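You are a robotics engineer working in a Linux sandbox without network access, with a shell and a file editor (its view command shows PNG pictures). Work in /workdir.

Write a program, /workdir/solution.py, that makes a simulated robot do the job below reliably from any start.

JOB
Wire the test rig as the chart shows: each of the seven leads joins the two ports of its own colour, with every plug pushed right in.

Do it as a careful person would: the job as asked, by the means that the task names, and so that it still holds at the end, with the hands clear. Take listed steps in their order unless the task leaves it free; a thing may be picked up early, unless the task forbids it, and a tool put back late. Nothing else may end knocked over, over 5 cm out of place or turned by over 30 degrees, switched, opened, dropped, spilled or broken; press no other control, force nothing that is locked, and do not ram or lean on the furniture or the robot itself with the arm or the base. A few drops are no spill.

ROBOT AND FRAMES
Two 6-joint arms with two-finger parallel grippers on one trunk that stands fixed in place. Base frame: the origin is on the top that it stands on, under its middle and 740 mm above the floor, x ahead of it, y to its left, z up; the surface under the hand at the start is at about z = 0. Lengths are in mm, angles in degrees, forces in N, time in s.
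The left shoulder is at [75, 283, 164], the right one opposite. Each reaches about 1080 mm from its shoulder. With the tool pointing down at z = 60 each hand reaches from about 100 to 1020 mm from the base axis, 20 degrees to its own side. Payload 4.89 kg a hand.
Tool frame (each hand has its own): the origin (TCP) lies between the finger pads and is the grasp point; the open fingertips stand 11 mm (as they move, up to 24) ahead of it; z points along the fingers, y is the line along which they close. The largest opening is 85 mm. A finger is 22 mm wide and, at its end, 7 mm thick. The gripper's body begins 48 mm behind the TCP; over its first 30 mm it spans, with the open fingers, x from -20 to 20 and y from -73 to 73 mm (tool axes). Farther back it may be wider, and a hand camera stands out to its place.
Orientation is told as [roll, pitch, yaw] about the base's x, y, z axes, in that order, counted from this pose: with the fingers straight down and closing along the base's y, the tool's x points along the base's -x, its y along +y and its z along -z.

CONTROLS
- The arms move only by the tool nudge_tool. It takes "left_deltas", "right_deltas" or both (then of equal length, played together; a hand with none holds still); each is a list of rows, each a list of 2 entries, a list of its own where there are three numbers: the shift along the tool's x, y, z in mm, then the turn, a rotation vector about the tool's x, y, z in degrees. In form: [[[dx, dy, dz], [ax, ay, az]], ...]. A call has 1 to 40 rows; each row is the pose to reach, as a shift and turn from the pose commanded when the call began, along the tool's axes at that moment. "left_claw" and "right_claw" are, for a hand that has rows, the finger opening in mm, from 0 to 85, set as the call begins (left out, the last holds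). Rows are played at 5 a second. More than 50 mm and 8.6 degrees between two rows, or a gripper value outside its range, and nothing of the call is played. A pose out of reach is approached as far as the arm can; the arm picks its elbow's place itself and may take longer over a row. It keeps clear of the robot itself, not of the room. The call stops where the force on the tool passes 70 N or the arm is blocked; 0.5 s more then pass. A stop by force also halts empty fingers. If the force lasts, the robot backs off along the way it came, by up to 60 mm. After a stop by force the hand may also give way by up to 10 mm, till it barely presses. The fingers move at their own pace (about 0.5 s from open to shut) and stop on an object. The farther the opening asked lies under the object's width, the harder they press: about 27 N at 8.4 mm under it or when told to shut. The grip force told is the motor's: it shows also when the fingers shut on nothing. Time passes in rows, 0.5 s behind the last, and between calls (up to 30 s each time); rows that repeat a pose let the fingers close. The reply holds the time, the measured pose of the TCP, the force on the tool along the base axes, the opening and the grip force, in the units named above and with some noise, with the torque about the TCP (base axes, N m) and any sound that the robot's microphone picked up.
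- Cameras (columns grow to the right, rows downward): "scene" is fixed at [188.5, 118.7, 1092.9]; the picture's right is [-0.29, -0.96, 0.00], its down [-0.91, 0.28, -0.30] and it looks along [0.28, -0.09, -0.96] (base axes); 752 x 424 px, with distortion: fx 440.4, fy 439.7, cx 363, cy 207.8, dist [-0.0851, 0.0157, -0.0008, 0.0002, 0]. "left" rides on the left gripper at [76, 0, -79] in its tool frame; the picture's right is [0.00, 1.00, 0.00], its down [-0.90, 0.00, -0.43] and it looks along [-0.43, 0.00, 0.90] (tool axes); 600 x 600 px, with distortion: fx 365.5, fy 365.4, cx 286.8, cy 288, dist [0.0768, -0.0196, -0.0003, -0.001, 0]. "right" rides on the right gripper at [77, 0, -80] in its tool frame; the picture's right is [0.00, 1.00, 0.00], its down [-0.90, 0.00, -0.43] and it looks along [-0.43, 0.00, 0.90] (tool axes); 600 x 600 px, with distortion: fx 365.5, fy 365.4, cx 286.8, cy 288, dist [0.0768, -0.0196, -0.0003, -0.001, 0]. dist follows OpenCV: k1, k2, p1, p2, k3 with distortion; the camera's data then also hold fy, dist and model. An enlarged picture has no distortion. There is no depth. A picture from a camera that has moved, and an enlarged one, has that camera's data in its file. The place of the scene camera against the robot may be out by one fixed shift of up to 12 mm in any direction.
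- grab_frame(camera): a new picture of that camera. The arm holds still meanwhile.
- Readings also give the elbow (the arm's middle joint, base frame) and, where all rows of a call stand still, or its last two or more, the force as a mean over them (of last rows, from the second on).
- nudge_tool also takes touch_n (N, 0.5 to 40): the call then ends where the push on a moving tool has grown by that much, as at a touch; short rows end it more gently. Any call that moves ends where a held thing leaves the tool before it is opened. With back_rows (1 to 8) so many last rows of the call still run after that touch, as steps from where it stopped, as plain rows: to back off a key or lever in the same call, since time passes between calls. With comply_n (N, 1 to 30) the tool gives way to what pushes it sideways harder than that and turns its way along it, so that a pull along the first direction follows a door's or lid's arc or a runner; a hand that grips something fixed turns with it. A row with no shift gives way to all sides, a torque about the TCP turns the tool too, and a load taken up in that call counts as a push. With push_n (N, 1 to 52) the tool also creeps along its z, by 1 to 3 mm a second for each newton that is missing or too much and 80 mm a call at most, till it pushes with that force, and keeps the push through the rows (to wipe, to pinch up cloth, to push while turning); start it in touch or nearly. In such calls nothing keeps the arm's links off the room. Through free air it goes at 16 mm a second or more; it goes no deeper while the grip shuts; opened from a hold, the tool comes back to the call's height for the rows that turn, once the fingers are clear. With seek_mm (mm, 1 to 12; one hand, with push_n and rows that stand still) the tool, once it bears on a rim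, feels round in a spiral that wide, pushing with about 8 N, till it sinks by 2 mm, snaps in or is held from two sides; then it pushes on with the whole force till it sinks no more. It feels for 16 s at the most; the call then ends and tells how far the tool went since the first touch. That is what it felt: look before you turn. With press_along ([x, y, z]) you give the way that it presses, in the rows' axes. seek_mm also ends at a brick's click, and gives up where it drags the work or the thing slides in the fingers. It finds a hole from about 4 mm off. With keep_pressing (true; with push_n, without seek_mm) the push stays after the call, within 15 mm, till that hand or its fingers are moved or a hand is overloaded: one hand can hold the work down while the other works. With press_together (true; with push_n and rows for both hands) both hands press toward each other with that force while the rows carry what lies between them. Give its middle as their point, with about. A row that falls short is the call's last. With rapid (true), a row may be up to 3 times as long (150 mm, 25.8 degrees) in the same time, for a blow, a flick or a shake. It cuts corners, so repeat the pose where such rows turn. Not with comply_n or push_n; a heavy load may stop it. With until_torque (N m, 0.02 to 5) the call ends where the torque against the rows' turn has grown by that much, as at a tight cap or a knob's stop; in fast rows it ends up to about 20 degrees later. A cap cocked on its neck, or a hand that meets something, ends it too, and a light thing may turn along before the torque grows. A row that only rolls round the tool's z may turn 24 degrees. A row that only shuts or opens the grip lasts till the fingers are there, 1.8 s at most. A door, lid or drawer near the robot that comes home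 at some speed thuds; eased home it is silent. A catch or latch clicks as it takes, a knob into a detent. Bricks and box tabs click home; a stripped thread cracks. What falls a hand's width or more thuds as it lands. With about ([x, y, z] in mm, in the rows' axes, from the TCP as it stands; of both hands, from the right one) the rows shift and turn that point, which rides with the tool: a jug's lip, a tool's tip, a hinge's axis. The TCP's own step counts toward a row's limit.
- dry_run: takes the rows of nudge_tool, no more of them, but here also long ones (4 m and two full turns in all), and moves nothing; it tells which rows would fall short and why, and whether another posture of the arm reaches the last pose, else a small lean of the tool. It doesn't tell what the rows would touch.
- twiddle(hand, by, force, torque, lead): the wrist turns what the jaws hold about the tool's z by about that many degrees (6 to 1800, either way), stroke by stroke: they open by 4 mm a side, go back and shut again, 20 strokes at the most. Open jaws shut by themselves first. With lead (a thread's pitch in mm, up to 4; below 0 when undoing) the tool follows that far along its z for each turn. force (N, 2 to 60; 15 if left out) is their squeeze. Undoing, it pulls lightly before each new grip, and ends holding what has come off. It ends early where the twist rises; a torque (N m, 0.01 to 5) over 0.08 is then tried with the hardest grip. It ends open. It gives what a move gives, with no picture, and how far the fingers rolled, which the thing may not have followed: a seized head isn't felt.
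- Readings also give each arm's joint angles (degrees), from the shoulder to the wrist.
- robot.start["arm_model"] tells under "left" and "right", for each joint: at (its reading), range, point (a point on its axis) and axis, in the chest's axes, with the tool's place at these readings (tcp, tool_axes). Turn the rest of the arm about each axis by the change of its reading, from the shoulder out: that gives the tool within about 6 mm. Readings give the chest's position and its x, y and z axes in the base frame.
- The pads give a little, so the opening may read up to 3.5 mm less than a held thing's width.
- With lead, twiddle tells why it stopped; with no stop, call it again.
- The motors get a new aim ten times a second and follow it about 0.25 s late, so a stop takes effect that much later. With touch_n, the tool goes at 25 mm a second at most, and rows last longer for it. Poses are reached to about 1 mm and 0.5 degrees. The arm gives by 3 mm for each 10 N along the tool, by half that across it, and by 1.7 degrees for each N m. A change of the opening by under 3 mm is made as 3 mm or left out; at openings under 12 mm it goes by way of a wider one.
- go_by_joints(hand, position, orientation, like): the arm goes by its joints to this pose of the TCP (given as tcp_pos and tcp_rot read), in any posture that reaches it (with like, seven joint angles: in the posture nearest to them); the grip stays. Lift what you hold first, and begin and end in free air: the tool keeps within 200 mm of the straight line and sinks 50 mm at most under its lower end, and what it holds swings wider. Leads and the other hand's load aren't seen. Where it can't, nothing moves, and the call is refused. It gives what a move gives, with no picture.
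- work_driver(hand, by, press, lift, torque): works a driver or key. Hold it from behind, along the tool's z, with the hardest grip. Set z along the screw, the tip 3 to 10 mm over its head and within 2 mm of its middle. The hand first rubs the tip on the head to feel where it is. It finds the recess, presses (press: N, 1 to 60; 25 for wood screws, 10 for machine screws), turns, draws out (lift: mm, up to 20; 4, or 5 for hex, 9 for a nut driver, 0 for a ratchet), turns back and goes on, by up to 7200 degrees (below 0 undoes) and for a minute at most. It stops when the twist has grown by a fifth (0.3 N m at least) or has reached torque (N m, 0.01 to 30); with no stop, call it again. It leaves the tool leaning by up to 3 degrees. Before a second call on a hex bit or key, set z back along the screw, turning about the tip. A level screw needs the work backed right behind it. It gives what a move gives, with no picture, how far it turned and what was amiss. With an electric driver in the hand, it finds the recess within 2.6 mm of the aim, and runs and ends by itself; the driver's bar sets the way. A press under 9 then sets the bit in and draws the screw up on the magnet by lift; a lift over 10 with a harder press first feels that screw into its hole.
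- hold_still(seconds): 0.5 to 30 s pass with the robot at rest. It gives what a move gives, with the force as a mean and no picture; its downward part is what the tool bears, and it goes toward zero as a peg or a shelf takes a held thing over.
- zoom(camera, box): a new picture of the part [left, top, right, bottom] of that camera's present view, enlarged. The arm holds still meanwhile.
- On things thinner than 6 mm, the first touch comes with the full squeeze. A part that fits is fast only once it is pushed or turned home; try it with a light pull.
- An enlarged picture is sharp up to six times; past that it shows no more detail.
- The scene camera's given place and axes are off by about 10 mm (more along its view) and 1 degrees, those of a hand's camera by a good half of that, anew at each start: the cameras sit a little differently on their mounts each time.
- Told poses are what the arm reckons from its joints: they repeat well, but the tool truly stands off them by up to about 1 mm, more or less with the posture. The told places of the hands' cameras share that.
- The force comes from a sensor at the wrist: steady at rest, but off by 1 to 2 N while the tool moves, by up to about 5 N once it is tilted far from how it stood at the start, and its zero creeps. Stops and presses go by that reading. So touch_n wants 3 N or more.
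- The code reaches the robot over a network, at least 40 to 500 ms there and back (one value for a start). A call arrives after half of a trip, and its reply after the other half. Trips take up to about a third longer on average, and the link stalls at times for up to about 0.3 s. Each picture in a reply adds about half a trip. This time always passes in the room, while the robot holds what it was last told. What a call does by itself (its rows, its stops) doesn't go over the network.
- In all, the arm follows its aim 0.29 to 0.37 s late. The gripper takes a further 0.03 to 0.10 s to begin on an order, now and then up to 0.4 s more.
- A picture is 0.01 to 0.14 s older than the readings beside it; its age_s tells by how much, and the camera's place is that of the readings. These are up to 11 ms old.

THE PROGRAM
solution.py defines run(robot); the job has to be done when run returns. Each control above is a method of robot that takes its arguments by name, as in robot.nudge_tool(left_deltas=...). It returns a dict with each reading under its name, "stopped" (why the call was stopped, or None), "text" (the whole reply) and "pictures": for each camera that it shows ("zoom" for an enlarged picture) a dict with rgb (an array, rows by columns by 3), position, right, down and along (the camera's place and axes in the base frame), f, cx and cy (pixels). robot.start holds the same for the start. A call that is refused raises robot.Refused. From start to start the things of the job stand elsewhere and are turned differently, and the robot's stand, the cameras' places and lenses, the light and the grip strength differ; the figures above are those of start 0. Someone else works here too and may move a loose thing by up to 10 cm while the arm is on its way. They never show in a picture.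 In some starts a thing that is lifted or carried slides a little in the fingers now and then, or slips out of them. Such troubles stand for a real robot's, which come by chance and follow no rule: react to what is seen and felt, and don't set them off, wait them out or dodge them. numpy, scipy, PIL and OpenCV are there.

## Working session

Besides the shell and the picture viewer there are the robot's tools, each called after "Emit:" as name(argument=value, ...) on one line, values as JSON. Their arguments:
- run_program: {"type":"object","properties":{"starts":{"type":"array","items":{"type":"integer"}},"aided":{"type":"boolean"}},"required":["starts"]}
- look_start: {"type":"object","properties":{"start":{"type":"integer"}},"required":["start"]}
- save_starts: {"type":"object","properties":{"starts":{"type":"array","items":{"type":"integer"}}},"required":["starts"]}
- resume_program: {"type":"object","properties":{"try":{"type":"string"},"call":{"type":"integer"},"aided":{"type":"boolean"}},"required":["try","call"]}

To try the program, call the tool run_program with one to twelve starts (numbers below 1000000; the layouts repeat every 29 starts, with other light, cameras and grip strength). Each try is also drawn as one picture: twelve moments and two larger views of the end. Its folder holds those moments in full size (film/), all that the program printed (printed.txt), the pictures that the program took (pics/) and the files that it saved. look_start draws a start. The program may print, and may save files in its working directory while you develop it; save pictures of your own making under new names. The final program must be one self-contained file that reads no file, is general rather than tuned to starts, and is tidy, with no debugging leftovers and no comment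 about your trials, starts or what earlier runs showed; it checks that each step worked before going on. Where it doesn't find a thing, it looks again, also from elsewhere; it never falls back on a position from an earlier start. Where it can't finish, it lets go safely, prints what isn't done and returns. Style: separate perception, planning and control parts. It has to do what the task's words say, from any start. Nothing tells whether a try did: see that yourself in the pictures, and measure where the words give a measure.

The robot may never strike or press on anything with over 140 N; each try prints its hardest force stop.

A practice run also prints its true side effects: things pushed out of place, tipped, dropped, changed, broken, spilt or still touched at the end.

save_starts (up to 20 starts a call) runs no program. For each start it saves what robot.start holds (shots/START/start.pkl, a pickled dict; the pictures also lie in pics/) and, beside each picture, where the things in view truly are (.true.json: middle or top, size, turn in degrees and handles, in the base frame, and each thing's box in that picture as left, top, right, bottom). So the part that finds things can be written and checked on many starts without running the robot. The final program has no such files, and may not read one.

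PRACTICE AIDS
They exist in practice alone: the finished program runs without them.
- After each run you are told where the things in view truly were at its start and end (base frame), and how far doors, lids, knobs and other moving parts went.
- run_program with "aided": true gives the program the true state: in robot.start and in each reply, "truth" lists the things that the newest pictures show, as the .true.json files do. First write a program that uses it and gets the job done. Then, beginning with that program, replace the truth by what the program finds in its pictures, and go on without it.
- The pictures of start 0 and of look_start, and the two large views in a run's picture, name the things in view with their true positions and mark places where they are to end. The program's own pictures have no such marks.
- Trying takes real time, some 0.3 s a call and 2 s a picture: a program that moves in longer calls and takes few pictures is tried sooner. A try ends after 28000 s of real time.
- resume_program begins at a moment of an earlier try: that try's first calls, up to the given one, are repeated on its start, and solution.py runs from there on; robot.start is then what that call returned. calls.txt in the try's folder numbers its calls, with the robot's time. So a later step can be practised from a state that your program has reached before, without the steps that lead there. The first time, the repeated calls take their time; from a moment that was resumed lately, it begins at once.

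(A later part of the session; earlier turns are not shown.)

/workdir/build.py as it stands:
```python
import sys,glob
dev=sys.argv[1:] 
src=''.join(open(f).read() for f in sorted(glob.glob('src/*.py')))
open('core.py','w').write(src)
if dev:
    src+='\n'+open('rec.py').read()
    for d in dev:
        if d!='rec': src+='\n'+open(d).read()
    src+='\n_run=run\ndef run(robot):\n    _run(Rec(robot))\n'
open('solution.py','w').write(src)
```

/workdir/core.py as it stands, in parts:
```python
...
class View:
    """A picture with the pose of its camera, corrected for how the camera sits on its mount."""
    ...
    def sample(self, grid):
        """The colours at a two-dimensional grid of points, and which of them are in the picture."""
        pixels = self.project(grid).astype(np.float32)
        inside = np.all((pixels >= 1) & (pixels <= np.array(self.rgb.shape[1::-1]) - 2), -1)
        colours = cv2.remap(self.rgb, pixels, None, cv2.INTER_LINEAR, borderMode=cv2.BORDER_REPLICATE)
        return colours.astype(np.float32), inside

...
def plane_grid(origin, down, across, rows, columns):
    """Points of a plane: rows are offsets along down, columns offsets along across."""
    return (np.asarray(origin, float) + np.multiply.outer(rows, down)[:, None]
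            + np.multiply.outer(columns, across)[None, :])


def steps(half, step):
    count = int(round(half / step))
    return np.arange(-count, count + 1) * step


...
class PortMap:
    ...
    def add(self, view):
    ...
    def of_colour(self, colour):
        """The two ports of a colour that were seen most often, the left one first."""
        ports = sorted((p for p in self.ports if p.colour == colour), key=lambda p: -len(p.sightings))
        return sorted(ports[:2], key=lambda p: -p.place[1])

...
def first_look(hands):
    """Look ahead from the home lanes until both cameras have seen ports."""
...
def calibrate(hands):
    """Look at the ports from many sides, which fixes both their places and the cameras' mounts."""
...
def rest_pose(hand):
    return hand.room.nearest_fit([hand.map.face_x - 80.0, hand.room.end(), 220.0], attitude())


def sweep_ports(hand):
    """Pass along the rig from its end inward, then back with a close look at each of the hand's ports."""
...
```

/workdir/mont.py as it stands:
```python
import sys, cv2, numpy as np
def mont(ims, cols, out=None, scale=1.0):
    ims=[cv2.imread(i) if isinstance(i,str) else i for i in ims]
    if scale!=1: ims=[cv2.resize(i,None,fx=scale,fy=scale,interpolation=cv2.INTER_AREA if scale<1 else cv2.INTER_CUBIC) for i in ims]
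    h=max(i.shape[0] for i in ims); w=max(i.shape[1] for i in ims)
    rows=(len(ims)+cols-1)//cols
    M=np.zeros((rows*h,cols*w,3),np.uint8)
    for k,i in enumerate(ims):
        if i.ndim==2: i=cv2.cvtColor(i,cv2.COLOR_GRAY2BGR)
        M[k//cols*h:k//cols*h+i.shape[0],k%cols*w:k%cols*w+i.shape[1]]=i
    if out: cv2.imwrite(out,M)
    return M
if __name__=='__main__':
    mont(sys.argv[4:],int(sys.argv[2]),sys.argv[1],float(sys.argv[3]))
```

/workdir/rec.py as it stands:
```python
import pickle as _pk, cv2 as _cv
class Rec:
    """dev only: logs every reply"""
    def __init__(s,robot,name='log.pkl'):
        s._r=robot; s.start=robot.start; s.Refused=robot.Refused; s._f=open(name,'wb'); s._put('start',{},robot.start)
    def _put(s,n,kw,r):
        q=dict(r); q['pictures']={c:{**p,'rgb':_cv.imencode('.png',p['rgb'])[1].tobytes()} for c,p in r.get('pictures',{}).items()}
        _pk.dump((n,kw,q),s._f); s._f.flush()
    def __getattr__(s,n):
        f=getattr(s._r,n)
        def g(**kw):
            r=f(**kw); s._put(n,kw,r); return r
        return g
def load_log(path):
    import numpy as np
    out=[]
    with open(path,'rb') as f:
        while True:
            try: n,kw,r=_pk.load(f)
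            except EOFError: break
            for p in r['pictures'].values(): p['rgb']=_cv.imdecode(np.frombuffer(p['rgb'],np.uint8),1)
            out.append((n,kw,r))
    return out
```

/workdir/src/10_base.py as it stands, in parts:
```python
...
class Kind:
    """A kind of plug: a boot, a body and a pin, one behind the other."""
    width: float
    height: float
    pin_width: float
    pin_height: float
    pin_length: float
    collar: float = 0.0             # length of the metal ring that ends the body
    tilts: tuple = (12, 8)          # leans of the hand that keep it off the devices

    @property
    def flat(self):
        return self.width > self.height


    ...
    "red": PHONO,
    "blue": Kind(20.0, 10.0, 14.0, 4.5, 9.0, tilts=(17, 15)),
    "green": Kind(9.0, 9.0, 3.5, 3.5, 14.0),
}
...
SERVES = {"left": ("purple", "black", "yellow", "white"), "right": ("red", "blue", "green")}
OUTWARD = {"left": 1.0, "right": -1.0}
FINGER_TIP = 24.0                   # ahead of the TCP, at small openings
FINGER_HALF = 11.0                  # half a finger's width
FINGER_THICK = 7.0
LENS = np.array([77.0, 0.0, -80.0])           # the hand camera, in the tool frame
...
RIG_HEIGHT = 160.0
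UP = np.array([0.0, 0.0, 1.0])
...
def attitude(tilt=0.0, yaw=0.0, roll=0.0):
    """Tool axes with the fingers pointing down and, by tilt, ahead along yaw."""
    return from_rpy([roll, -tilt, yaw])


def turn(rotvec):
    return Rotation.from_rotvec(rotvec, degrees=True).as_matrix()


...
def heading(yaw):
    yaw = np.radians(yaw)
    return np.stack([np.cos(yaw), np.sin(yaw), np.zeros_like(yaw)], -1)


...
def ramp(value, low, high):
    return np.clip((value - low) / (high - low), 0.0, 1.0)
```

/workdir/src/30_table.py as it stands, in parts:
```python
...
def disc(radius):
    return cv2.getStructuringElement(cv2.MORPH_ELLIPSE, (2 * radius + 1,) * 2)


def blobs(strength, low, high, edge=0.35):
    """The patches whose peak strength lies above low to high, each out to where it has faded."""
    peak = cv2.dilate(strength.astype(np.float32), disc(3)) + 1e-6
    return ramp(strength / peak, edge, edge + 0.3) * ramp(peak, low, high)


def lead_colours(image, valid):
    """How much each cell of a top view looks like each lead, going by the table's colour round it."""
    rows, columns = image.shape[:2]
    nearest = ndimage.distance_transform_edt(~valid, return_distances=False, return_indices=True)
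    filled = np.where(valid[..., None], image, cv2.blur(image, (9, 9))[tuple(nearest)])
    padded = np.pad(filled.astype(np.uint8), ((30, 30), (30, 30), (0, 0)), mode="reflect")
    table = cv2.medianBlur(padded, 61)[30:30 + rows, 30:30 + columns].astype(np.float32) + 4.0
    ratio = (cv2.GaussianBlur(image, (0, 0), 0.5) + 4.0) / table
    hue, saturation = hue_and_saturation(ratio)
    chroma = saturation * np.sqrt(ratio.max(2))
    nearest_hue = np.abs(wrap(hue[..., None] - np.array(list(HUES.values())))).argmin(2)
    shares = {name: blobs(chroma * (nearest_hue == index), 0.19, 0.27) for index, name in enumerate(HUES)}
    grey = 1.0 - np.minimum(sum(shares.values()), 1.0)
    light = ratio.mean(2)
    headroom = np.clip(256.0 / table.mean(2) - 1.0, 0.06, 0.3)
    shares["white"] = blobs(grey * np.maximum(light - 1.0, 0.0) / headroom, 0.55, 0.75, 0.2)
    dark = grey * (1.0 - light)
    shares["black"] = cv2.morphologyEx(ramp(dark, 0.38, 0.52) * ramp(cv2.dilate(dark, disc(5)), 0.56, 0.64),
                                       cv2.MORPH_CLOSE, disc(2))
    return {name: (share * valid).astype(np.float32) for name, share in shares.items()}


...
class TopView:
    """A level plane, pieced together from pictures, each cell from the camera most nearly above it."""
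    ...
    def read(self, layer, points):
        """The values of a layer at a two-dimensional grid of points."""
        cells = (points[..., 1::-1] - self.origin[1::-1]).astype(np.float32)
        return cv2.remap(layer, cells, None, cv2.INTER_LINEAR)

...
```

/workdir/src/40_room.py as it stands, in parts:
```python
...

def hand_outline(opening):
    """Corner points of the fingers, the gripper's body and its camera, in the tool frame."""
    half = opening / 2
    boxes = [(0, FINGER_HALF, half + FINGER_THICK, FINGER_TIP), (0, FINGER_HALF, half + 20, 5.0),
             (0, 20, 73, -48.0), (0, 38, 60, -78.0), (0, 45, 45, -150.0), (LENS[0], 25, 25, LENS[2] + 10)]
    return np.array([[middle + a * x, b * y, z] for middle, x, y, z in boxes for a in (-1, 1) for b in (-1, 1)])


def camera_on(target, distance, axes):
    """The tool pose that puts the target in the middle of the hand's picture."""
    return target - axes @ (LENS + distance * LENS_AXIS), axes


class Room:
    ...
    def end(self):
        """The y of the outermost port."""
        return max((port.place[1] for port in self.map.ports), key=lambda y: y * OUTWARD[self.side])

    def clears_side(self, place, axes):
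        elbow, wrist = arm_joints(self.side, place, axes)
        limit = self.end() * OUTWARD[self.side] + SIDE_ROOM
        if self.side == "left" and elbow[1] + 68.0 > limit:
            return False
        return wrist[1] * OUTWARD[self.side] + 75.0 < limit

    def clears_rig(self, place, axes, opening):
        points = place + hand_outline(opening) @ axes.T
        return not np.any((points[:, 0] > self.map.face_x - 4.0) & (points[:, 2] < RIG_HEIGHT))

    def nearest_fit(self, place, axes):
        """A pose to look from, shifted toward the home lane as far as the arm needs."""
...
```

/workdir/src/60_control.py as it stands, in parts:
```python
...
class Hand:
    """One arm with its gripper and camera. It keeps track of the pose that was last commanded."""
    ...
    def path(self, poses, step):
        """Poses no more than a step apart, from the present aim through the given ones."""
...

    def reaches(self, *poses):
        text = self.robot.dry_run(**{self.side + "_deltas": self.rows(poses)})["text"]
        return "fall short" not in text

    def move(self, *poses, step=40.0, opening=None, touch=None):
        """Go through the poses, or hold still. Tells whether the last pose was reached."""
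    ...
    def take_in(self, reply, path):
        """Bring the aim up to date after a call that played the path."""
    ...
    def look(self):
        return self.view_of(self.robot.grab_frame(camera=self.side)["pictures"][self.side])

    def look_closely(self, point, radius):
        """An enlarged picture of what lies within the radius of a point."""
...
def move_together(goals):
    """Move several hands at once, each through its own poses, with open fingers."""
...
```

View /workdir/v/a.png

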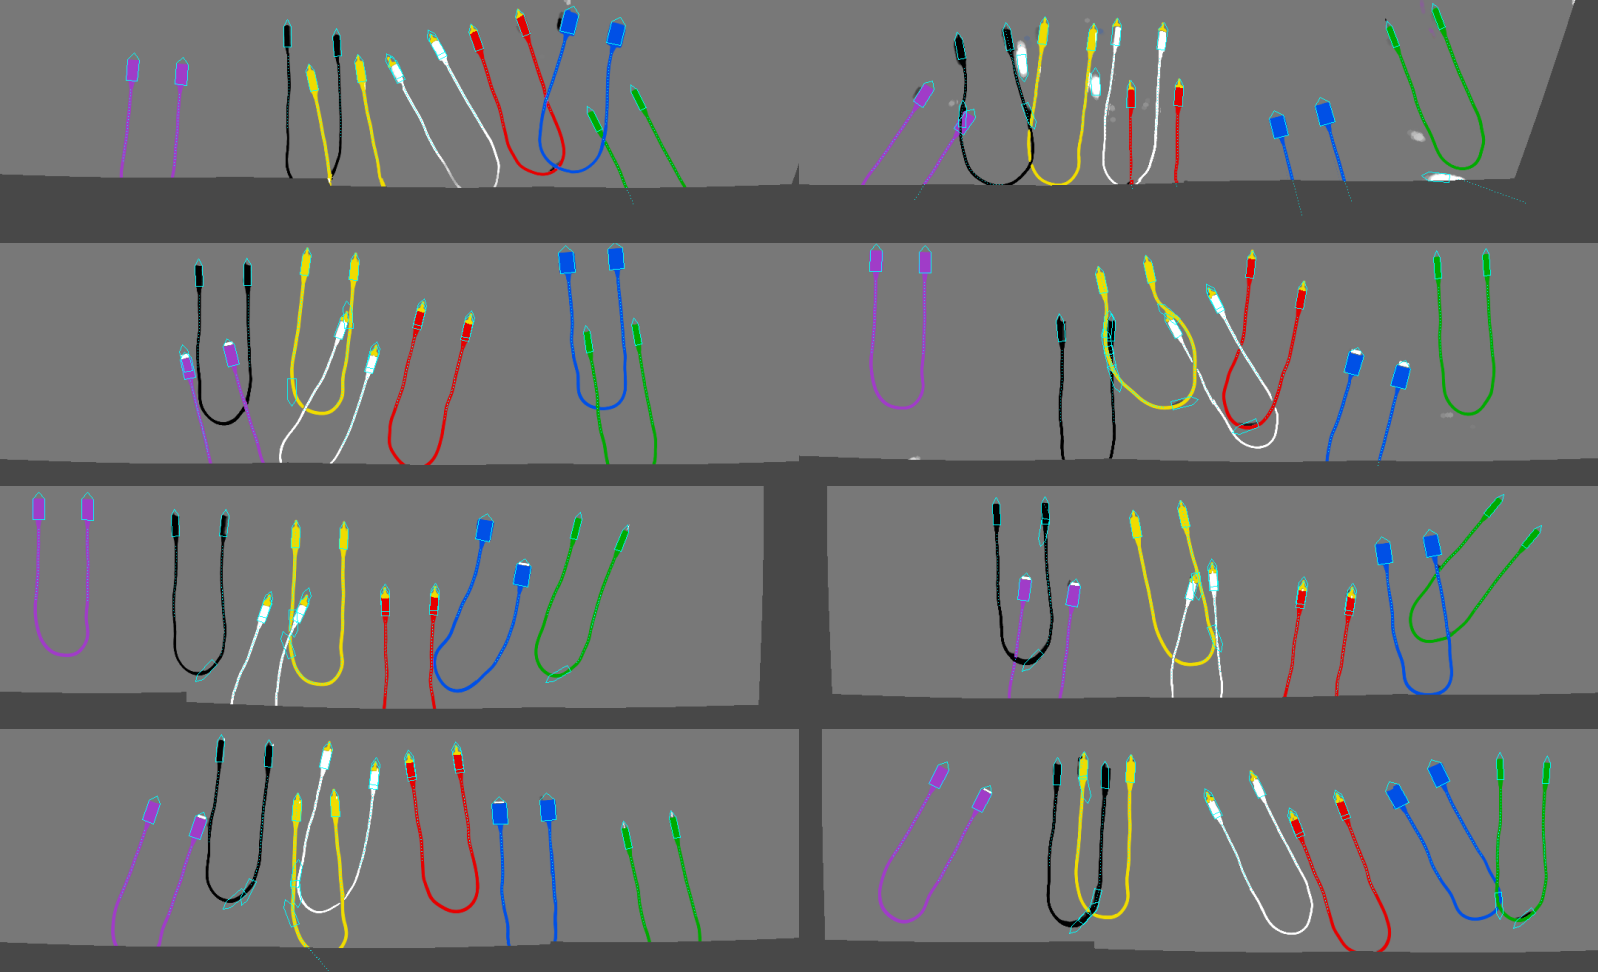

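```bash
cd /workdir && python3 - <<'E'
p='src/10_base.py'; s=open(p).read()
s=s.replace('''    tilts: tuple = (12, 8)          # leans of the hand that keep it off the devices
''','''    overhead: float = 102.0         # height of the devices round its ports
''')
s=s.replace("tilts=(17, 15))","overhead=160.0)").replace("Kind(9.0, 9.0, 3.5, 3.5, 14.0)","Kind(9.0, 9.0, 3.5, 3.5, 14.0, overhead=132.0)")
open(p,'w').write(s)
p='src/40_room.py'; s=open(p).read()
i=s.index('def hand_outline'); j=s.index('def camera_on')
s=s[:i]+'''def hand_outline(opening):
    """Corner points of the fingers, the gripper's body and its camera, in the tool frame."""
    half = opening / 2
    levels = [(0, FINGER_HALF, half + FINGER_THICK, FINGER_TIP), (0, FINGER_HALF, half + 20, 5.0),
              (0, 20, half + 32, -15.0), (0, 20, 73, -48.0), (0, 38, 45, -78.0), (0, 45, 45, -150.0),
              (LENS[0], 25, 25, LENS[2] + 10)]
    return np.array([[middle + a * x, b * y, z] for middle, x, y, z in levels for a in (-1, 1) for b in (-1, 1)])


'''+s[j:]
s=s.replace('''    def clears_rig(self, place, axes, opening):
        points = place + hand_outline(opening) @ axes.T
        return not np.any((points[:, 0] > self.map.face_x - 4.0) & (points[:, 2] < RIG_HEIGHT))
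''','''    def clears_rig(self, place, axes, opening, height=RIG_HEIGHT):
        points = place + hand_outline(opening) @ axes.T
        return not np.any((points[:, 0] > self.map.face_x - 3.5) & (points[:, 2] < height))
''')
open(p,'w').write(s)
p='src/30_table.py'; s=open(p).read()
s=s.replace('''    shares["white"] = blobs(grey * np.maximum(light - 1.0, 0.0) / headroom, 0.55, 0.75, 0.2)
''','''    shine = grey * np.maximum(light - 1.0, 0.0) / headroom
    crisp = (shine > 0.5) * (light - cv2.GaussianBlur(light, (0, 0), 2.0)) / headroom
    shares["white"] = blobs(shine, 0.55, 0.75, 0.2) * ramp(cv2.dilate(crisp, disc(5)), 0.15, 0.25)
''')
open(p,'w').write(s)
E
cat > src/50_plan.py <<'E'
# =============================================================================
# Planning: where to take hold
# =============================================================================

@dataclass
class Hold:
    """A way to take hold of something that lies on the table."""
    point: np.ndarray               # on the thing's axis, midway between the pads
    yaw: float
    tilt: float
    opening: float
    cost: float = 0.0

    def pose(self, lift=0.0):
        """The tool's pose with the fingertips that far above the table."""
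        axes = attitude(self.tilt, self.yaw)
        lean = np.radians(self.tilt)
        height = FINGER_TIP * np.cos(lean) + (FINGER_HALF - 1.0) * abs(np.sin(lean))
        return self.point - axes[:, 2] * (height - self.point[2]) / np.cos(lean) + lift * UP, axes


def clutter(table, point, yaw, width, opening):
    """The area of whatever lies where the fingers come down and close on a thing of that width."""
    across = np.arange(width / 2 + 1.8, opening / 2 + FINGER_THICK + 1.5)
    grid = plane_grid(point, heading(yaw), heading(yaw + 90.0), steps(FINGER_HALF, 1.0), np.r_[-across, across])
    return float(np.sum(table.read(table.taken + 1.0 - table.seen, grid) > 0.5))


def seated_pose(kind, port_place, tilt, setback):
    """The tool's pose once a plug that is held in that way is right in."""
    hold = Hold(np.array([port_place[0] - setback, port_place[1], kind.height / 2]), 0.0, tilt, kind.width)
    return hold.pose(port_place[2] - kind.height / 2)


def working_holds(room, table, plug, port):
    """The holds on a plug that allow it to be put into the port, the best first."""
    kind, holds = plug.kind, []
    for setback in (16.0, 19.0, 22.0, 25.0, 28.0):
        for gap in (5.0, 3.5, 2.0):
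            opening = kind.width + 2 * gap
            area = clutter(table, plug.at(-setback), plug.yaw, kind.width, opening)
            for tilt in (0, 4, 8, 12, 17):
                cost = area + abs(tilt - 12) / 4 + abs(setback - 19) / 2 + (5 - gap)
                hold = Hold(plug.at(-setback), plug.yaw, tilt, opening, cost)
                if (room.clears_rig(*seated_pose(kind, port.place, tilt, setback), opening, kind.overhead)
                        and room.clears_rig(*hold.pose(), opening) and room.clears_side(*hold.pose())):
                    holds.append(hold)
    return sorted(holds, key=lambda hold: hold.cost)


E
cat > src/80_work.py <<'E'
def survey(hands):
    """A top view of the table in front of the rig."""
    left, right = hands
    views = []
    for insets in ((75.0, 280.0), (280.0, 75.0)):
        move_together({hand: hand.route(hand.room.nearest_fit(
            [hand.map.face_x - 28.0, hand.room.end() - inset * OUTWARD[hand.side], 225.0], attitude(-25)))
            for hand, inset in zip(hands, insets)})
        views += [hand.look() for hand in hands]
    face = left.map.face_x
    return TopView(views, (face - 340.0, right.room.end() - 190.0), (face - 12.0, left.room.end() + 190.0))


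E
python3 - <<'E'
p='/workdir/src/60_control.py'; s=open(p).read()
s=s.replace('''    def reaches(self''','''    def route(self, goal):
        """Poses that lead to the goal without brushing the rig, by a detour in front of it if need be."""
        for stand_off in (0.0, 60.0, 90.0, 120.0):
            poses = [([min(place[0], self.map.face_x - stand_off), *place[1:]], axes)
                     for place, axes in ((self.aim, self.aim_axes), goal) if stand_off] + [goal]
            if all(self.room.clears_rig(place, axes, self.opening) for place, axes in self.path(poses, 15.0)[2:-2]):
                break
        return poses

    def reaches(self''')
open(p,'w').write(s)
E
cat > src/90_run.py <<'E'
OFFSETS={}
def run(robot):
    import pickle
    np.set_printoptions(precision=1,suppress=True,linewidth=200)
    hands = [Hand(robot, side) for side in SERVES]
    first_look(hands)
    calibrate(hands)
    move_together({hand: [rest_pose(hand)] for hand in hands})
    for hand in hands: sweep_ports(hand)
    pickle.dump({h.side:(h.map.mount,[(p.colour,p.place,len(p.sightings)) for p in h.map.ports]) for h in hands},open('cal.pkl','wb'))
    done=set(); notes=[]; out=open('notes.txt','w')
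    def say(*a): print(*a,file=out,flush=True)
    for it in range(16):
        table=survey(hands)
        options=[]
        for hand in hands:
            for colour in SERVES[hand.side]:
                free=[p for p in hand.map.of_colour(colour) if p not in done]
                plugs=sorted([p for p in table.plugs(colour)[:len(free)] if p.score>0.6],key=lambda p:-p.front[1])
                for plug,port in zip(plugs,free):
                    H=working_holds(hand.room,table,plug,port)
                    if H and H[0].cost<20: options.append((H[0].cost*5+hand.map.face_x-plug.front[0],hand,plug,port,H))
        options.sort(key=lambda o:o[0]); choice=None
        for _,hand,plug,port,H in options:
            tried=set()
            for h in H:
                if h.cost<20 and h.tilt not in tried:
                    tried.add(h.tilt)
                    if hand.reaches(h.pose()): choice=h; break
            if choice: break
        if not choice: say('nothing to take'); break
        hold=choice; kind=plug.kind
        say(it,plug.colour,plug.front,'yaw %.0f'%plug.yaw,'->',port.place,'tilt',hold.tilt,'open',hold.opening,'cost %.1f'%hold.cost,'setback %.0f'%np.linalg.norm(hold.point-plug.front))
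        other=hands[1-hands.index(hand)]; other.move(rest_pose(other))
        hand.move(opening=hold.opening)
        hand.move(*hand.route(hold.pose(45)))
        n=dict(plug=(plug.colour,plug.front,plug.yaw),port=port.place,side=hand.side); notes.append(n)
        def shot(name,pt,r):
            v=hand.look_closely(pt,r); n[name]=(vars(v),hand.pose(),hand.opening)
        shot('close',plug.at(-14),42)
        hand.move(hold.pose(15))
        hand.move(hold.pose(-3),step=2,touch=4)
        tz=hand.pose()[0][2]-hold.pose()[0][2]
        hand.move((hand.aim+0.8*UP,hand.aim_axes))
        hand.move(*[(hand.aim,hand.aim_axes)]*2,opening=0)
        place,axes=hand.pose()
        say('  touch %.1f'%tz,'z %.1f'%(place[2]-hold.pose()[0][2]),'width %.1f'%hand.opening,hand.force)
        front=axes.T@(plug.front+tz*UP-place); front[1]=0; n['front']=front
        yaw=hand.reply[hand.side+'_tcp_rot'][2]
        shot('shut',plug.at(-10),26)
        goal_axes=turn([0,0,-yaw])@axes
        at=lambda gap,up=0:(port.place+[-gap,0,up]-goal_axes@front,goal_axes)
        hand.move((hand.aim+70*UP,hand.aim_axes),at(30,33),at(kind.pin_length+6),touch=8) or say('  carry stopped',hand.force,hand.reply['stopped'])
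        err=lambda:hand.pose()[0]+hand.pose()[1]@front+kind.pin_length*heading(0.0)-port.place
        for k in range(3):
            e=err()*[0,1,1]
            if np.abs(e).max()<0.4: break
            hand.move((hand.aim-e,hand.aim_axes))
        shot('port',port.place-[22,0,0],28)
        say('  before',err(),hand.force,'width %.1f'%hand.opening)
        hand.sounds=[]; start=hand.aim.copy()
        hand.move((start+[kind.pin_length+6+4,0,0],hand.aim_axes),step=1.5,touch=20)
        say('  pushed',err(),hand.force,hand.sounds)
        if not hand.sounds:
            shot('miss',port.place-[15,0,0],28)
            r=robot.nudge_tool(**{hand.side+'_deltas':[[[0,0,0],[0,0,0]]]*3},push_n=24,seek_mm=4,press_along=(hand.aim_axes.T@heading(0.0)).tolist())
            hand.take_in(r,[hand.pose()])
            say('  seek',err(),hand.force,hand.sounds,r['stopped'],{k:v for k,v in r.items() if not k.startswith(('left','right','chest')) and k not in('text','pictures','stopped')})
        shot('in',port.place-[15,0,0],28)
        hand.move((hand.pose()[0],hand.aim_axes),opening=kind.width+8)
        hand.move((hand.aim+[-8,0,50],hand.aim_axes),touch=8)
        if hand.sounds: done.add(port)
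        pickle.dump(notes,open('notes.pkl','wb'))
    print(len(done),'done')
E
python3 build.py rec
```

```text
(no output)
```

Emit:
run_program(starts=[0,18])

```text
start 0: the program ran to its end; ended at 821 s after 467 calls; force stops 0; side effects: none; picture: runs/012_start0/film.png
truly, at the start (base frame, mm): purple rig lead middle [346.0, 410.0, 2.0]; purple rig plug middle [463.0, 443.0, 5.0], turned -90.0 degrees; purple rig plug middle [462.0, 377.0, 5.0], turned -90.0 degrees; black rig lead middle [342.0, 260.0, 3.0]; black rig plug middle [458.0, 296.0, 5.0], turned -88.0 degrees; black rig plug middle [460.0, 230.0, 5.0], turned -88.0 degrees; yellow rig lead middle [275.0, 161.0, 3.0]; yellow rig plug middle [397.0, 160.0, 6.0], turned -106.0 degrees; yellow rig plug middle [378.0, 96.0, 6.0], turned -106.0 degrees; white rig lead middle [336.0, 21.0, 3.0]; white rig plug middle [458.0, 26.0, 6.0], turned -103.0 degrees; white rig plug middle [442.0, -39.0, 6.0], turned -103.0 degrees; red rig lead middle [229.0, -114.0, 3.0]; red rig plug middle [339.0, -61.0, 6.0], turned -80.0 degrees; red rig plug middle [350.0, -126.0, 6.0], turned -80.0 degrees; blue rig lead middle [262.0, -222.0, 4.0]
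truly, at the end (base frame, mm): purple rig lead middle [383.0, 382.0, 8.0]; purple rig plug middle [496.0, 385.0, 43.0], turned -90.0 degrees; purple rig plug middle [486.0, 357.0, 5.0], turned -82.0 degrees; black rig lead middle [381.0, 256.0, 23.0]; black rig plug middle [496.0, 298.0, 43.0], turned -91.0 degrees; black rig plug middle [495.0, 214.0, 42.0], turned -90.0 degrees; yellow rig lead middle [383.0, 63.0, 20.0]; yellow rig plug middle [496.0, 130.0, 42.0], turned -90.0 degrees; yellow rig plug middle [489.0, -22.0, 40.0], turned -87.0 degrees; white rig lead middle [384.0, 14.0, 21.0]; white rig plug middle [496.0, 90.0, 42.0], turned -89.0 degrees; white rig plug middle [496.0, -62.0, 42.0], turned -90.0 degrees; red rig lead middle [353.0, -131.0, 14.0]; red rig plug middle [364.0, -19.0, 6.0], turned -41.0 degrees; red rig plug middle [495.0, -101.0, 43.0], turned -91.0 degrees; blue rig lead middle [381.0, -235.0, 23.0]
10 done

start 18: the program ran to its end; ended at 600 s after 385 calls; force stops 0; side effects: none; picture: runs/012_start18/film.png
truly, at the start (base frame, mm): purple rig lead middle [243.0, 521.0, 2.0]; purple rig plug middle [363.0, 508.0, 5.0], turned -112.0 degrees; purple rig plug middle [339.0, 447.0, 5.0], turned -112.0 degrees; black rig lead middle [241.0, 308.0, 3.0]; black rig plug middle [355.0, 351.0, 5.0], turned -85.0 degrees; black rig plug middle [361.0, 286.0, 5.0], turned -85.0 degrees; yellow rig lead middle [244.0, 216.0, 3.0]; yellow rig plug middle [360.0, 253.0, 6.0], turned -88.0 degrees; yellow rig plug middle [362.0, 187.0, 6.0], turned -88.0 degrees; white rig lead middle [260.0, 111.0, 3.0]; white rig plug middle [380.0, 136.0, 6.0], turned -94.0 degrees; white rig plug middle [375.0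, 70.0, 6.0], turned -94.0 degrees; red rig lead middle [240.0, 28.0, 3.0]; red rig plug middle [362.0, 23.0, 6.0], turned -108.0 degrees; red rig plug middle [342.0, -40.0, 6.0], turned -108.0 degrees; blue rig lead middle [258.0, -110.0, 3.0]
truly, at the end (base frame, mm): purple rig lead middle [341.0, 379.0, 27.0]; purple rig plug middle [446.0, 485.0, 42.0], turned -90.0 degrees; purple rig plug middle [445.0, 272.0, 43.0], turned -90.0 degrees; black rig lead middle [331.0, 353.0, 22.0]; black rig plug middle [446.0, 398.0, 42.0], turned -90.0 degrees; black rig plug middle [445.0, 314.0, 42.0], turned -89.0 degrees; yellow rig lead middle [309.0, 237.0, 13.0]; yellow rig plug middle [446.0, 230.0, 42.0], turned -90.0 degrees; yellow rig plug middle [383.0, 167.0, 6.0], turned -102.0 degrees; white rig lead middle [335.0, 114.0, 22.0]; white rig plug middle [446.0, 190.0, 42.0], turned -90.0 degrees; white rig plug middle [446.0, 38.0, 42.0], turned -90.0 degrees; red rig lead middle [335.0, 75.0, 23.0]; red rig plug middle [446.0, 150.0, 42.0], turned -90.0 degrees; red rig plug middle [446.0, -2.0, 42.0], turned -90.0 degrees; blue rig lead middle [331.0, -134.0, 22.0]
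13 done
```

```bash
cd /workdir && cut -c1-330 runs/012_start0/notes.txt; echo; grep -v "before\|touch" runs/012_start18/notes.txt | cut -c1-300
```

```text
0 purple [477.  442.3   4.5] yaw 1 -> [510.  384.2  41.9] tilt 12 open 26.0 cost 0.0 setback 19
  touch -0.2 z 0.9 width 16.0 [-0.2  0.4  0. ]
  before [-6.7 -0.1 -0.3] [-0.2  0.3 -0.2] width 16.0
  pushed [ 9.2  0.5 -0. ] [-14.7   1.4   3.2] ['snap']
1 black [474.6 231.3   5. ] yaw 3 -> [509.9 213.1  42. ] tilt 12 open 20.0 cost 0.0 setback 19
  touch 0.1 z 0.9 width 10.0 [-0.4  0.3  0.2]
  before [-6.   0.4 -0.3] [-0.7  0.2 -0.2] width 10.0
  pushed [ 9.   0.6 -0.2] [-13.7   2.1   2.4] ['snap']
2 black [472.8 296.3   5. ] yaw 1 -> [510.  297.1  41.9] tilt 12 open 20.0 cost 0.0 setback 19
  touch 0.0 z 1.2 width 10.0 [-0.1  0.1 -0.2]
  before [-5.9  0.4  0.1] [-0.7  0.  -0.5] width 10.0
  pushed [ 7.3  0.6 -0.7] [ 3.6  0.3 -2.1] []
  seek [10.7  0.7 -2.5] [-1.3  0.  -0.9] ['snap'] stopped in row 3 (left hand): it sank and bears again, or is held from two sides; the commanded pose is now the measured one {'time_s': 206.8, 'the left tool went since the first touch': [6.8, 0.1, 1.3], 'heard': 'snap', 'stopped in row 3 (left hand)': 'it sank and bears again, o
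3 white [471.5  20.1   5.8] yaw -12 -> [509.8  89.1  41.8] tilt 12 open 21.5 cost 0.0 setback 19
  touch 0.1 z 1.0 width 11.2 [-0.4  0.2 -0.5]
  before [-6.4  0.3  0.3] [-0.6  0.  -0.7] width 11.2
  pushed [10.1  0.7  0.4] [-10.2   4.    2.5] ['snap']
4 white [455.8 -45.4   5.8] yaw -21 -> [509.7 -62.9  41.8] tilt 12 open 21.5 cost 0.0 setback 19
  touch 0.2 z 1.0 width 11.2 [-0.9 -0.2 -0.3]
  before [-6.5 -0.4  0.2] [-0.6  0.  -0.2] width 11.2
  pushed [10.   0.9  0.3] [-11.9   3.3   1.8] ['snap']
5 green [ 448.9 -367.8    4.5] yaw -39 -> [ 510.4 -143.    42.5] tilt 12 open 19.0 cost 0.0 setback 19
  touch 0.2 z 1.2 width 9.2 [ 0.3 -0.2  0.5]
  before [-5.6  0.3 -0.8] [ 0.5 -0.7 -1.2] width 9.2
  pushed [13.6  0.1 -1.6] [-13.1  -2.2   0.7] ['snap']
6 purple [478.  377.2   4.5] yaw 11 -> [509.8 171.1  42. ] tilt 12 open 20.0 cost 11.5 setback 28
  touch 5.9 z 6.4 width 0.0 [-0.1  0.8  3.3]
  before [-5.8 -0.1  0.1] [-0.6 -0.1 -0.2] width 0.0
  pushed [12.6 -0.7  0.6] [-0.9  0.  -0.1] []
  seek [26.4 -4.4  1.9] [-9.1  0.1  6.5] [] None {'time_s': 398.9, 'the left tool went since the first touch': [-0.3, -3.9, 1.3]}
7 yellow [410.2 154.3   5.8] yaw -17 -> [509.7 129.2  42. ] tilt 12 open 21.5 cost 0.0 setback 19
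  touch 0.1 z 1.2 width 11.2 [-0.8 -0.1  0.2]
  before [-5.8 -0.4 -0.2] [-0.7  0.1 -0.3] width 11.2
  pushed [10.5  0.7  0.1] [-10.9   1.2   1.1] ['snap']
8 green [ 405.7 -419.4    4.5] yaw -63 -> [ 510.2 -387.8   42.6] tilt 12 open 19.0 cost 0.0 setback 19
  touch 0.2 z 1.3 width 9.2 [-0.1 -0.7  0.1]
  before [-5.9 -0.3  0.3] [-0.8 -0.7 -0.1] width 9.2
  pushed [10.8 -0.  -1.3] [-0.1 -1.4 -3.6] []
  seek [11.7  0.  -2.4] [-1.  -0.7 -1.9] [] stopped in row 3 (right hand): it sank and bears again, or is held from two sides; the commanded pose is now the measured one {'time_s': 485.6, 'the right tool went since the first touch': [1.0, -0.8, -1.1], 'stopped in row 3 (right hand)': 'it sank and bears again, or is held from two
9 blue [ 390.5 -260.3    5. ] yaw -5 -> [ 510.3 -280.9   42.5] tilt 17 open 30.0 cost 1.2 setback 19
  touch -0.4 z 0.6 width 20.1 [ 0.  -1.2  0.1]
  before [-5.9 -0.1  0.2] [-0.6 -1.  -1.1] width 20.1
  pushed [ 8.   0.  -0.7] [-0.9 -1.8 -3.4] ['snap']
10 blue [ 411.7 -167.8    5. ] yaw 35 -> [ 510.2 -186.    42.5] tilt 17 open 30.0 cost 1.2 setback 19
  touch -0.3 z 0.7 width 20.1 [-0.4 -1.2 -0.9]
  before [-6.  -0.2 -0.3] [-1.1 -1.  -0.2] width 20.1
  pushed [ 7.9  0.3 -0.8] [-16.1  -1.3  -1.1] ['snap']
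11 red [ 363.2 -124.8    5.8] yaw 10 -> [ 510.4 -102.    42.5] tilt 12 open 21.5 cost 0.0 setback 19
  touch 0.2 z 1.1 width 11.2 [-0.2 -1.3  0.5]
  before [-5.9  0.3 -0.1] [-0.3 -1.  -0.4] width 11.2
  pushed [ 5.  -0.2 -0.4] [-2.1 -0.5 -1.5] []
  seek [ 8.4  0.2 -0. ] [-1.  -0.9 -0.5] ['snap'] stopped in row 3 (right hand): it sank and bears again, or is held from two sides; the commanded pose is now the measured one {'time_s': 615.0, 'the right tool went since the first touch': [4.8, 0.7, 1.7], 'heard': 'snap', 'stopped in row 3 (right hand)': 'it sank and bears again
12 yellow [416.4  48.5   5.8] yaw -32 -> [510.  -22.9  41.8] tilt 12 open 15.5 cost 11.5 setback 16
  touch 0.3 z 1.2 width 11.6 [-0.7  0.4 -0.9]
  before [-6.   0.4  0.3] [-0.6  0.  -0.9] width 11.6
  pushed [ 7.   0.6 -0.4] [-1.5 -0.8 -0.4] []
  seek [ 8.1  0.6 -0.3] [-1.9  0.4 -1.1] [] stopped in row 3 (left hand): it sank and bears again, or is held from two sides; the commanded pose is now the measured one {'time_s': 668.4, 'the left tool went since the first touch': [4.2, 0.2, 2.6], 'stopped in row 3 (left hand)': 'it sank and bears again, or is held from two side
13 yellow [502.2 -11.2   5.8] yaw -3 -> [510.  -22.9  41.8] tilt 12 open 21.5 cost 0.0 setback 19
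  touch 32.2 z 34.3 width 24.8 [-8.  -4.7 13.5]
  carry stopped [-0.6  0.6 -0.7] stopped in row 1 (left hand): the held thing left the tool; the commanded pose is now the measured one
  before [ 2.4 -0.5  4.2] [-7.5  4.9 29.6] width 0.0
  pushed [ 4.9 -1.   3.5] [0.5 0.1 3.5] []
  seek [16.3 -1.1  5.5] [-24.7  -1.3   3.7] [] None {'time_s': 718.0, 'the left tool went since the first touch': [11.9, -0.6, 3.4]}
14 yellow [501.9 -11.8   5.8] yaw 0 -> [510.  -22.9  41.8] tilt 12 open 21.5 cost 0.0 setback 19
  touch 0.0 z 0.8 width 13.3 [-2.8 -5.4 -0.8]
  carry stopped [-0.5  0.4 -0.6] stopped in row 1 (left hand): the force on the tool changed by as much as was asked; the commanded pose now lies on the row's line, as far along as the tool got
  before [ 1.6 -0.3  0.3] [-0.9  0.5 -1. ] width 12.1
  pushed [13.6 -0.4 -0.1] [-2.2  0.  -0.8] []
  seek [13.8  0.3 -0. ] [-9.2  1.7 -2.3] [] None {'time_s': 769.3, 'the left tool went since the first touch': [0.3, 0.4, 0.1]}
15 yellow [492.  -36.8   5.8] yaw -2 -> [510.  -22.9  41.8] tilt 12 open 15.5 cost 3.0 setback 19
  touch 0.1 z 1.0 width 11.6 [-0.6  0.3 -0.8]
  before [-6.4 -0.   0.2] [-0.7  0.  -0.8] width 11.6
  pushed [ 0.4 -0.2  0.2] [-1.7  0.4 -1. ] []
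  seek [4.  0.7 2.1] [-2.3 -0.9 -1.7] [] stopped in row 3 (left hand): it sank and bears again, or is held from two sides; the commanded pose is now the measured one {'time_s': 816.9, 'the left tool went since the first touch': [4.6, 1.5, 3.1], 'stopped in row 3 (left hand)': 'it sank and bears again, or is held from two sides; 

0 green [ 433.8 -228.8    4.5] yaw -2 -> [460.6 -43.5  42.1] tilt 12 open 19.0 cost 0.0 setback 19
  pushed [10.1  0.4 -1.8] [-0.8  1.7 -0.3] []
1 white [392.9 132.8   5.8] yaw -4 -> [459.5 189.   41.8] tilt 12 open 21.5 cost 0.0 setback 19
  pushed [10.1  0.7 -0.1] [-13.5   4.3   2.9] ['snap']
2 white [391.2  60.7   5.8] yaw -23 -> [459.4  36.9  41.7] tilt 12 open 21.5 cost 0.0 setback 19
  pushed [10.1  0.8  0.1] [-12.7   5.    2.7] ['snap']
3 blue [ 387.3 -149.4    5. ] yaw -2 -> [ 460.4 -181.5   42.3] tilt 17 open 30.0 cost 1.2 setback 19
  pushed [ 8.7  0.  -0.4] [-5.8 -0.3 -0.5] ['snap']
4 purple [375.8 503.    4.5] yaw -21 -> [459.5 483.9  41.8] tilt 12 open 26.0 cost 0.0 setback 19
  pushed [8.7 0.6 0.2] [-15.7   3.    2.9] ['snap']
5 red [375.6  18.2   5.8] yaw -19 -> [460.5 149.7  42.4] tilt 12 open 21.5 cost 0.0 setback 19
  pushed [ 9.9  0.5 -0.1] [-13.6   0.    0.3] ['snap']
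6 black [373.9 286.4   5. ] yaw 6 -> [459.7 312.9  41.8] tilt 12 open 20.0 cost 0.0 setback 19
  pushed [ 7.9  0.6 -0.3] [-15.3   4.8   3. ] ['snap']
7 black [392.2 377.1   5. ] yaw 12 -> [459.7 396.9  41.8] tilt 12 open 20.0 cost 0.0 setback 19
  pushed [ 8.8  0.8 -0.7] [-12.3   3.2  -0.3] ['snap']
8 yellow [373.6 252.3   5.8] yaw 2 -> [459.5 228.9  41.8] tilt 12 open 21.5 cost 0.0 setback 19
  pushed [9.9 1.1 0.2] [-13.1   2.9   5.9] ['snap']
9 blue [390.6 -84.3   5. ] yaw -2 -> [460.6 -86.6  42. ] tilt 17 open 27.0 cost 4.2 setback 16
  pushed [ 8.6 -0.1 -0.3] [-14.4   1.1   2.2] ['snap']
10 purple [361.2 414.6   4.5] yaw -38 -> [459.7 270.9  41.7] tilt 8 open 26.0 cost 1.0 setback 19
  pushed [5.7 0.9 0.1] [-0.6  3.5 -1.5] []
11 red [352.3 -53.2   5.8] yaw -51 -> [460.6  -2.5  42.1] tilt 12 open 21.5 cost 0.0 setback 19
  pushed [9.8 0.4 0.1] [-11.8   2.3   2.5] ['snap']
12 green [ 411.4 -258.6    4.5] yaw -45 -> [ 460.2 -288.5   42.5] tilt 12 open 19.0 cost 0.0 setback 19
  pushed [13.7  0.3 -0.5] [-12.7   0.4   0.7] ['snap']
nothing to take
```

```bash
cd /workdir && ls runs/012_start0/film | head -20; cat > t6.py <<'E'
import sys,pickle
from core import *
from rec import load_log
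from mont import mont
ims=[]
for d in sys.argv[1:]:
    L=load_log(d+'/log.pkl'); cal=pickle.load(open(d+'/cal.pkl','rb'))
    G=[(kw['camera'],r) for n,kw,r in L if n=='grab_frame'][-4:]
    face=np.median([p[1][0] for p in cal['left'][1]]); mid=max(p[1][1] for p in cal['left'][1])-385
    g=plane_grid([face+20,mid+520,4],[-1,0,0],[0,-1,0],np.arange(0,340,0.7),np.arange(0,1040,0.7))
    out=np.zeros(g.shape,np.uint8); best=np.full(g.shape[:2],1e9)
    for side,r in G:
        v=View(r['pictures'][side],cal[side][0]); im,ins=v.sample(g); o=np.abs(g[...,1]-v.place[1]); b=ins&(o<best); best[b]=o[b]; out[b]=im[b]
    ims.append(out[...,::-1])
mont(ims,1,'v/a.png')
E
python3 t6.py runs/012_start0 runs/012_start18
```

```text
00_0s.png
01_36s.png
02_60s.png
03_98s.png
04_143s.png
05_184s.png
06_261s.png
07_328s.png
08_473s.png
09_657s.png
10_731s.png
11_821s.png
```

View /workdir/v/a.png

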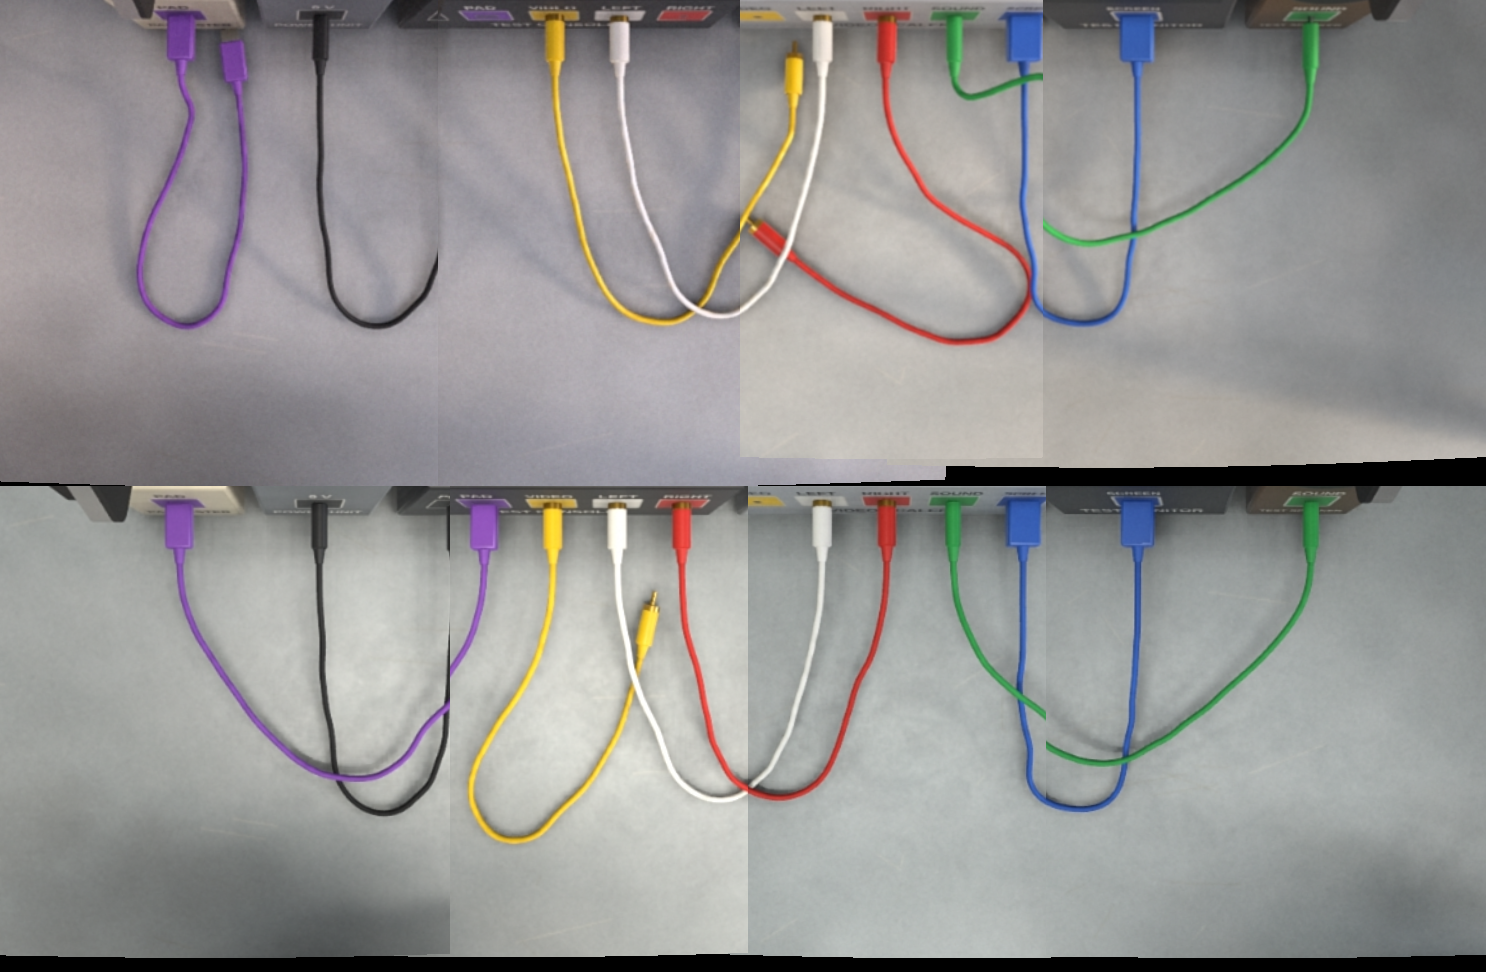

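```bash
cd /workdir && cat > t7.py <<'E'
import sys,pickle
from core import *
from mont import mont
N=pickle.load(open('runs/012_start0/notes.pkl','rb'))
ims=[]
for name in ('close','shut','port'):
    for i in (0,1,3,5,9,11): ims.append(N[i][name][0]['rgb'][...,::-1])
mont(ims,6,'v/a.png',0.5)
E
python3 t7.py
```

```text
(no output)
```

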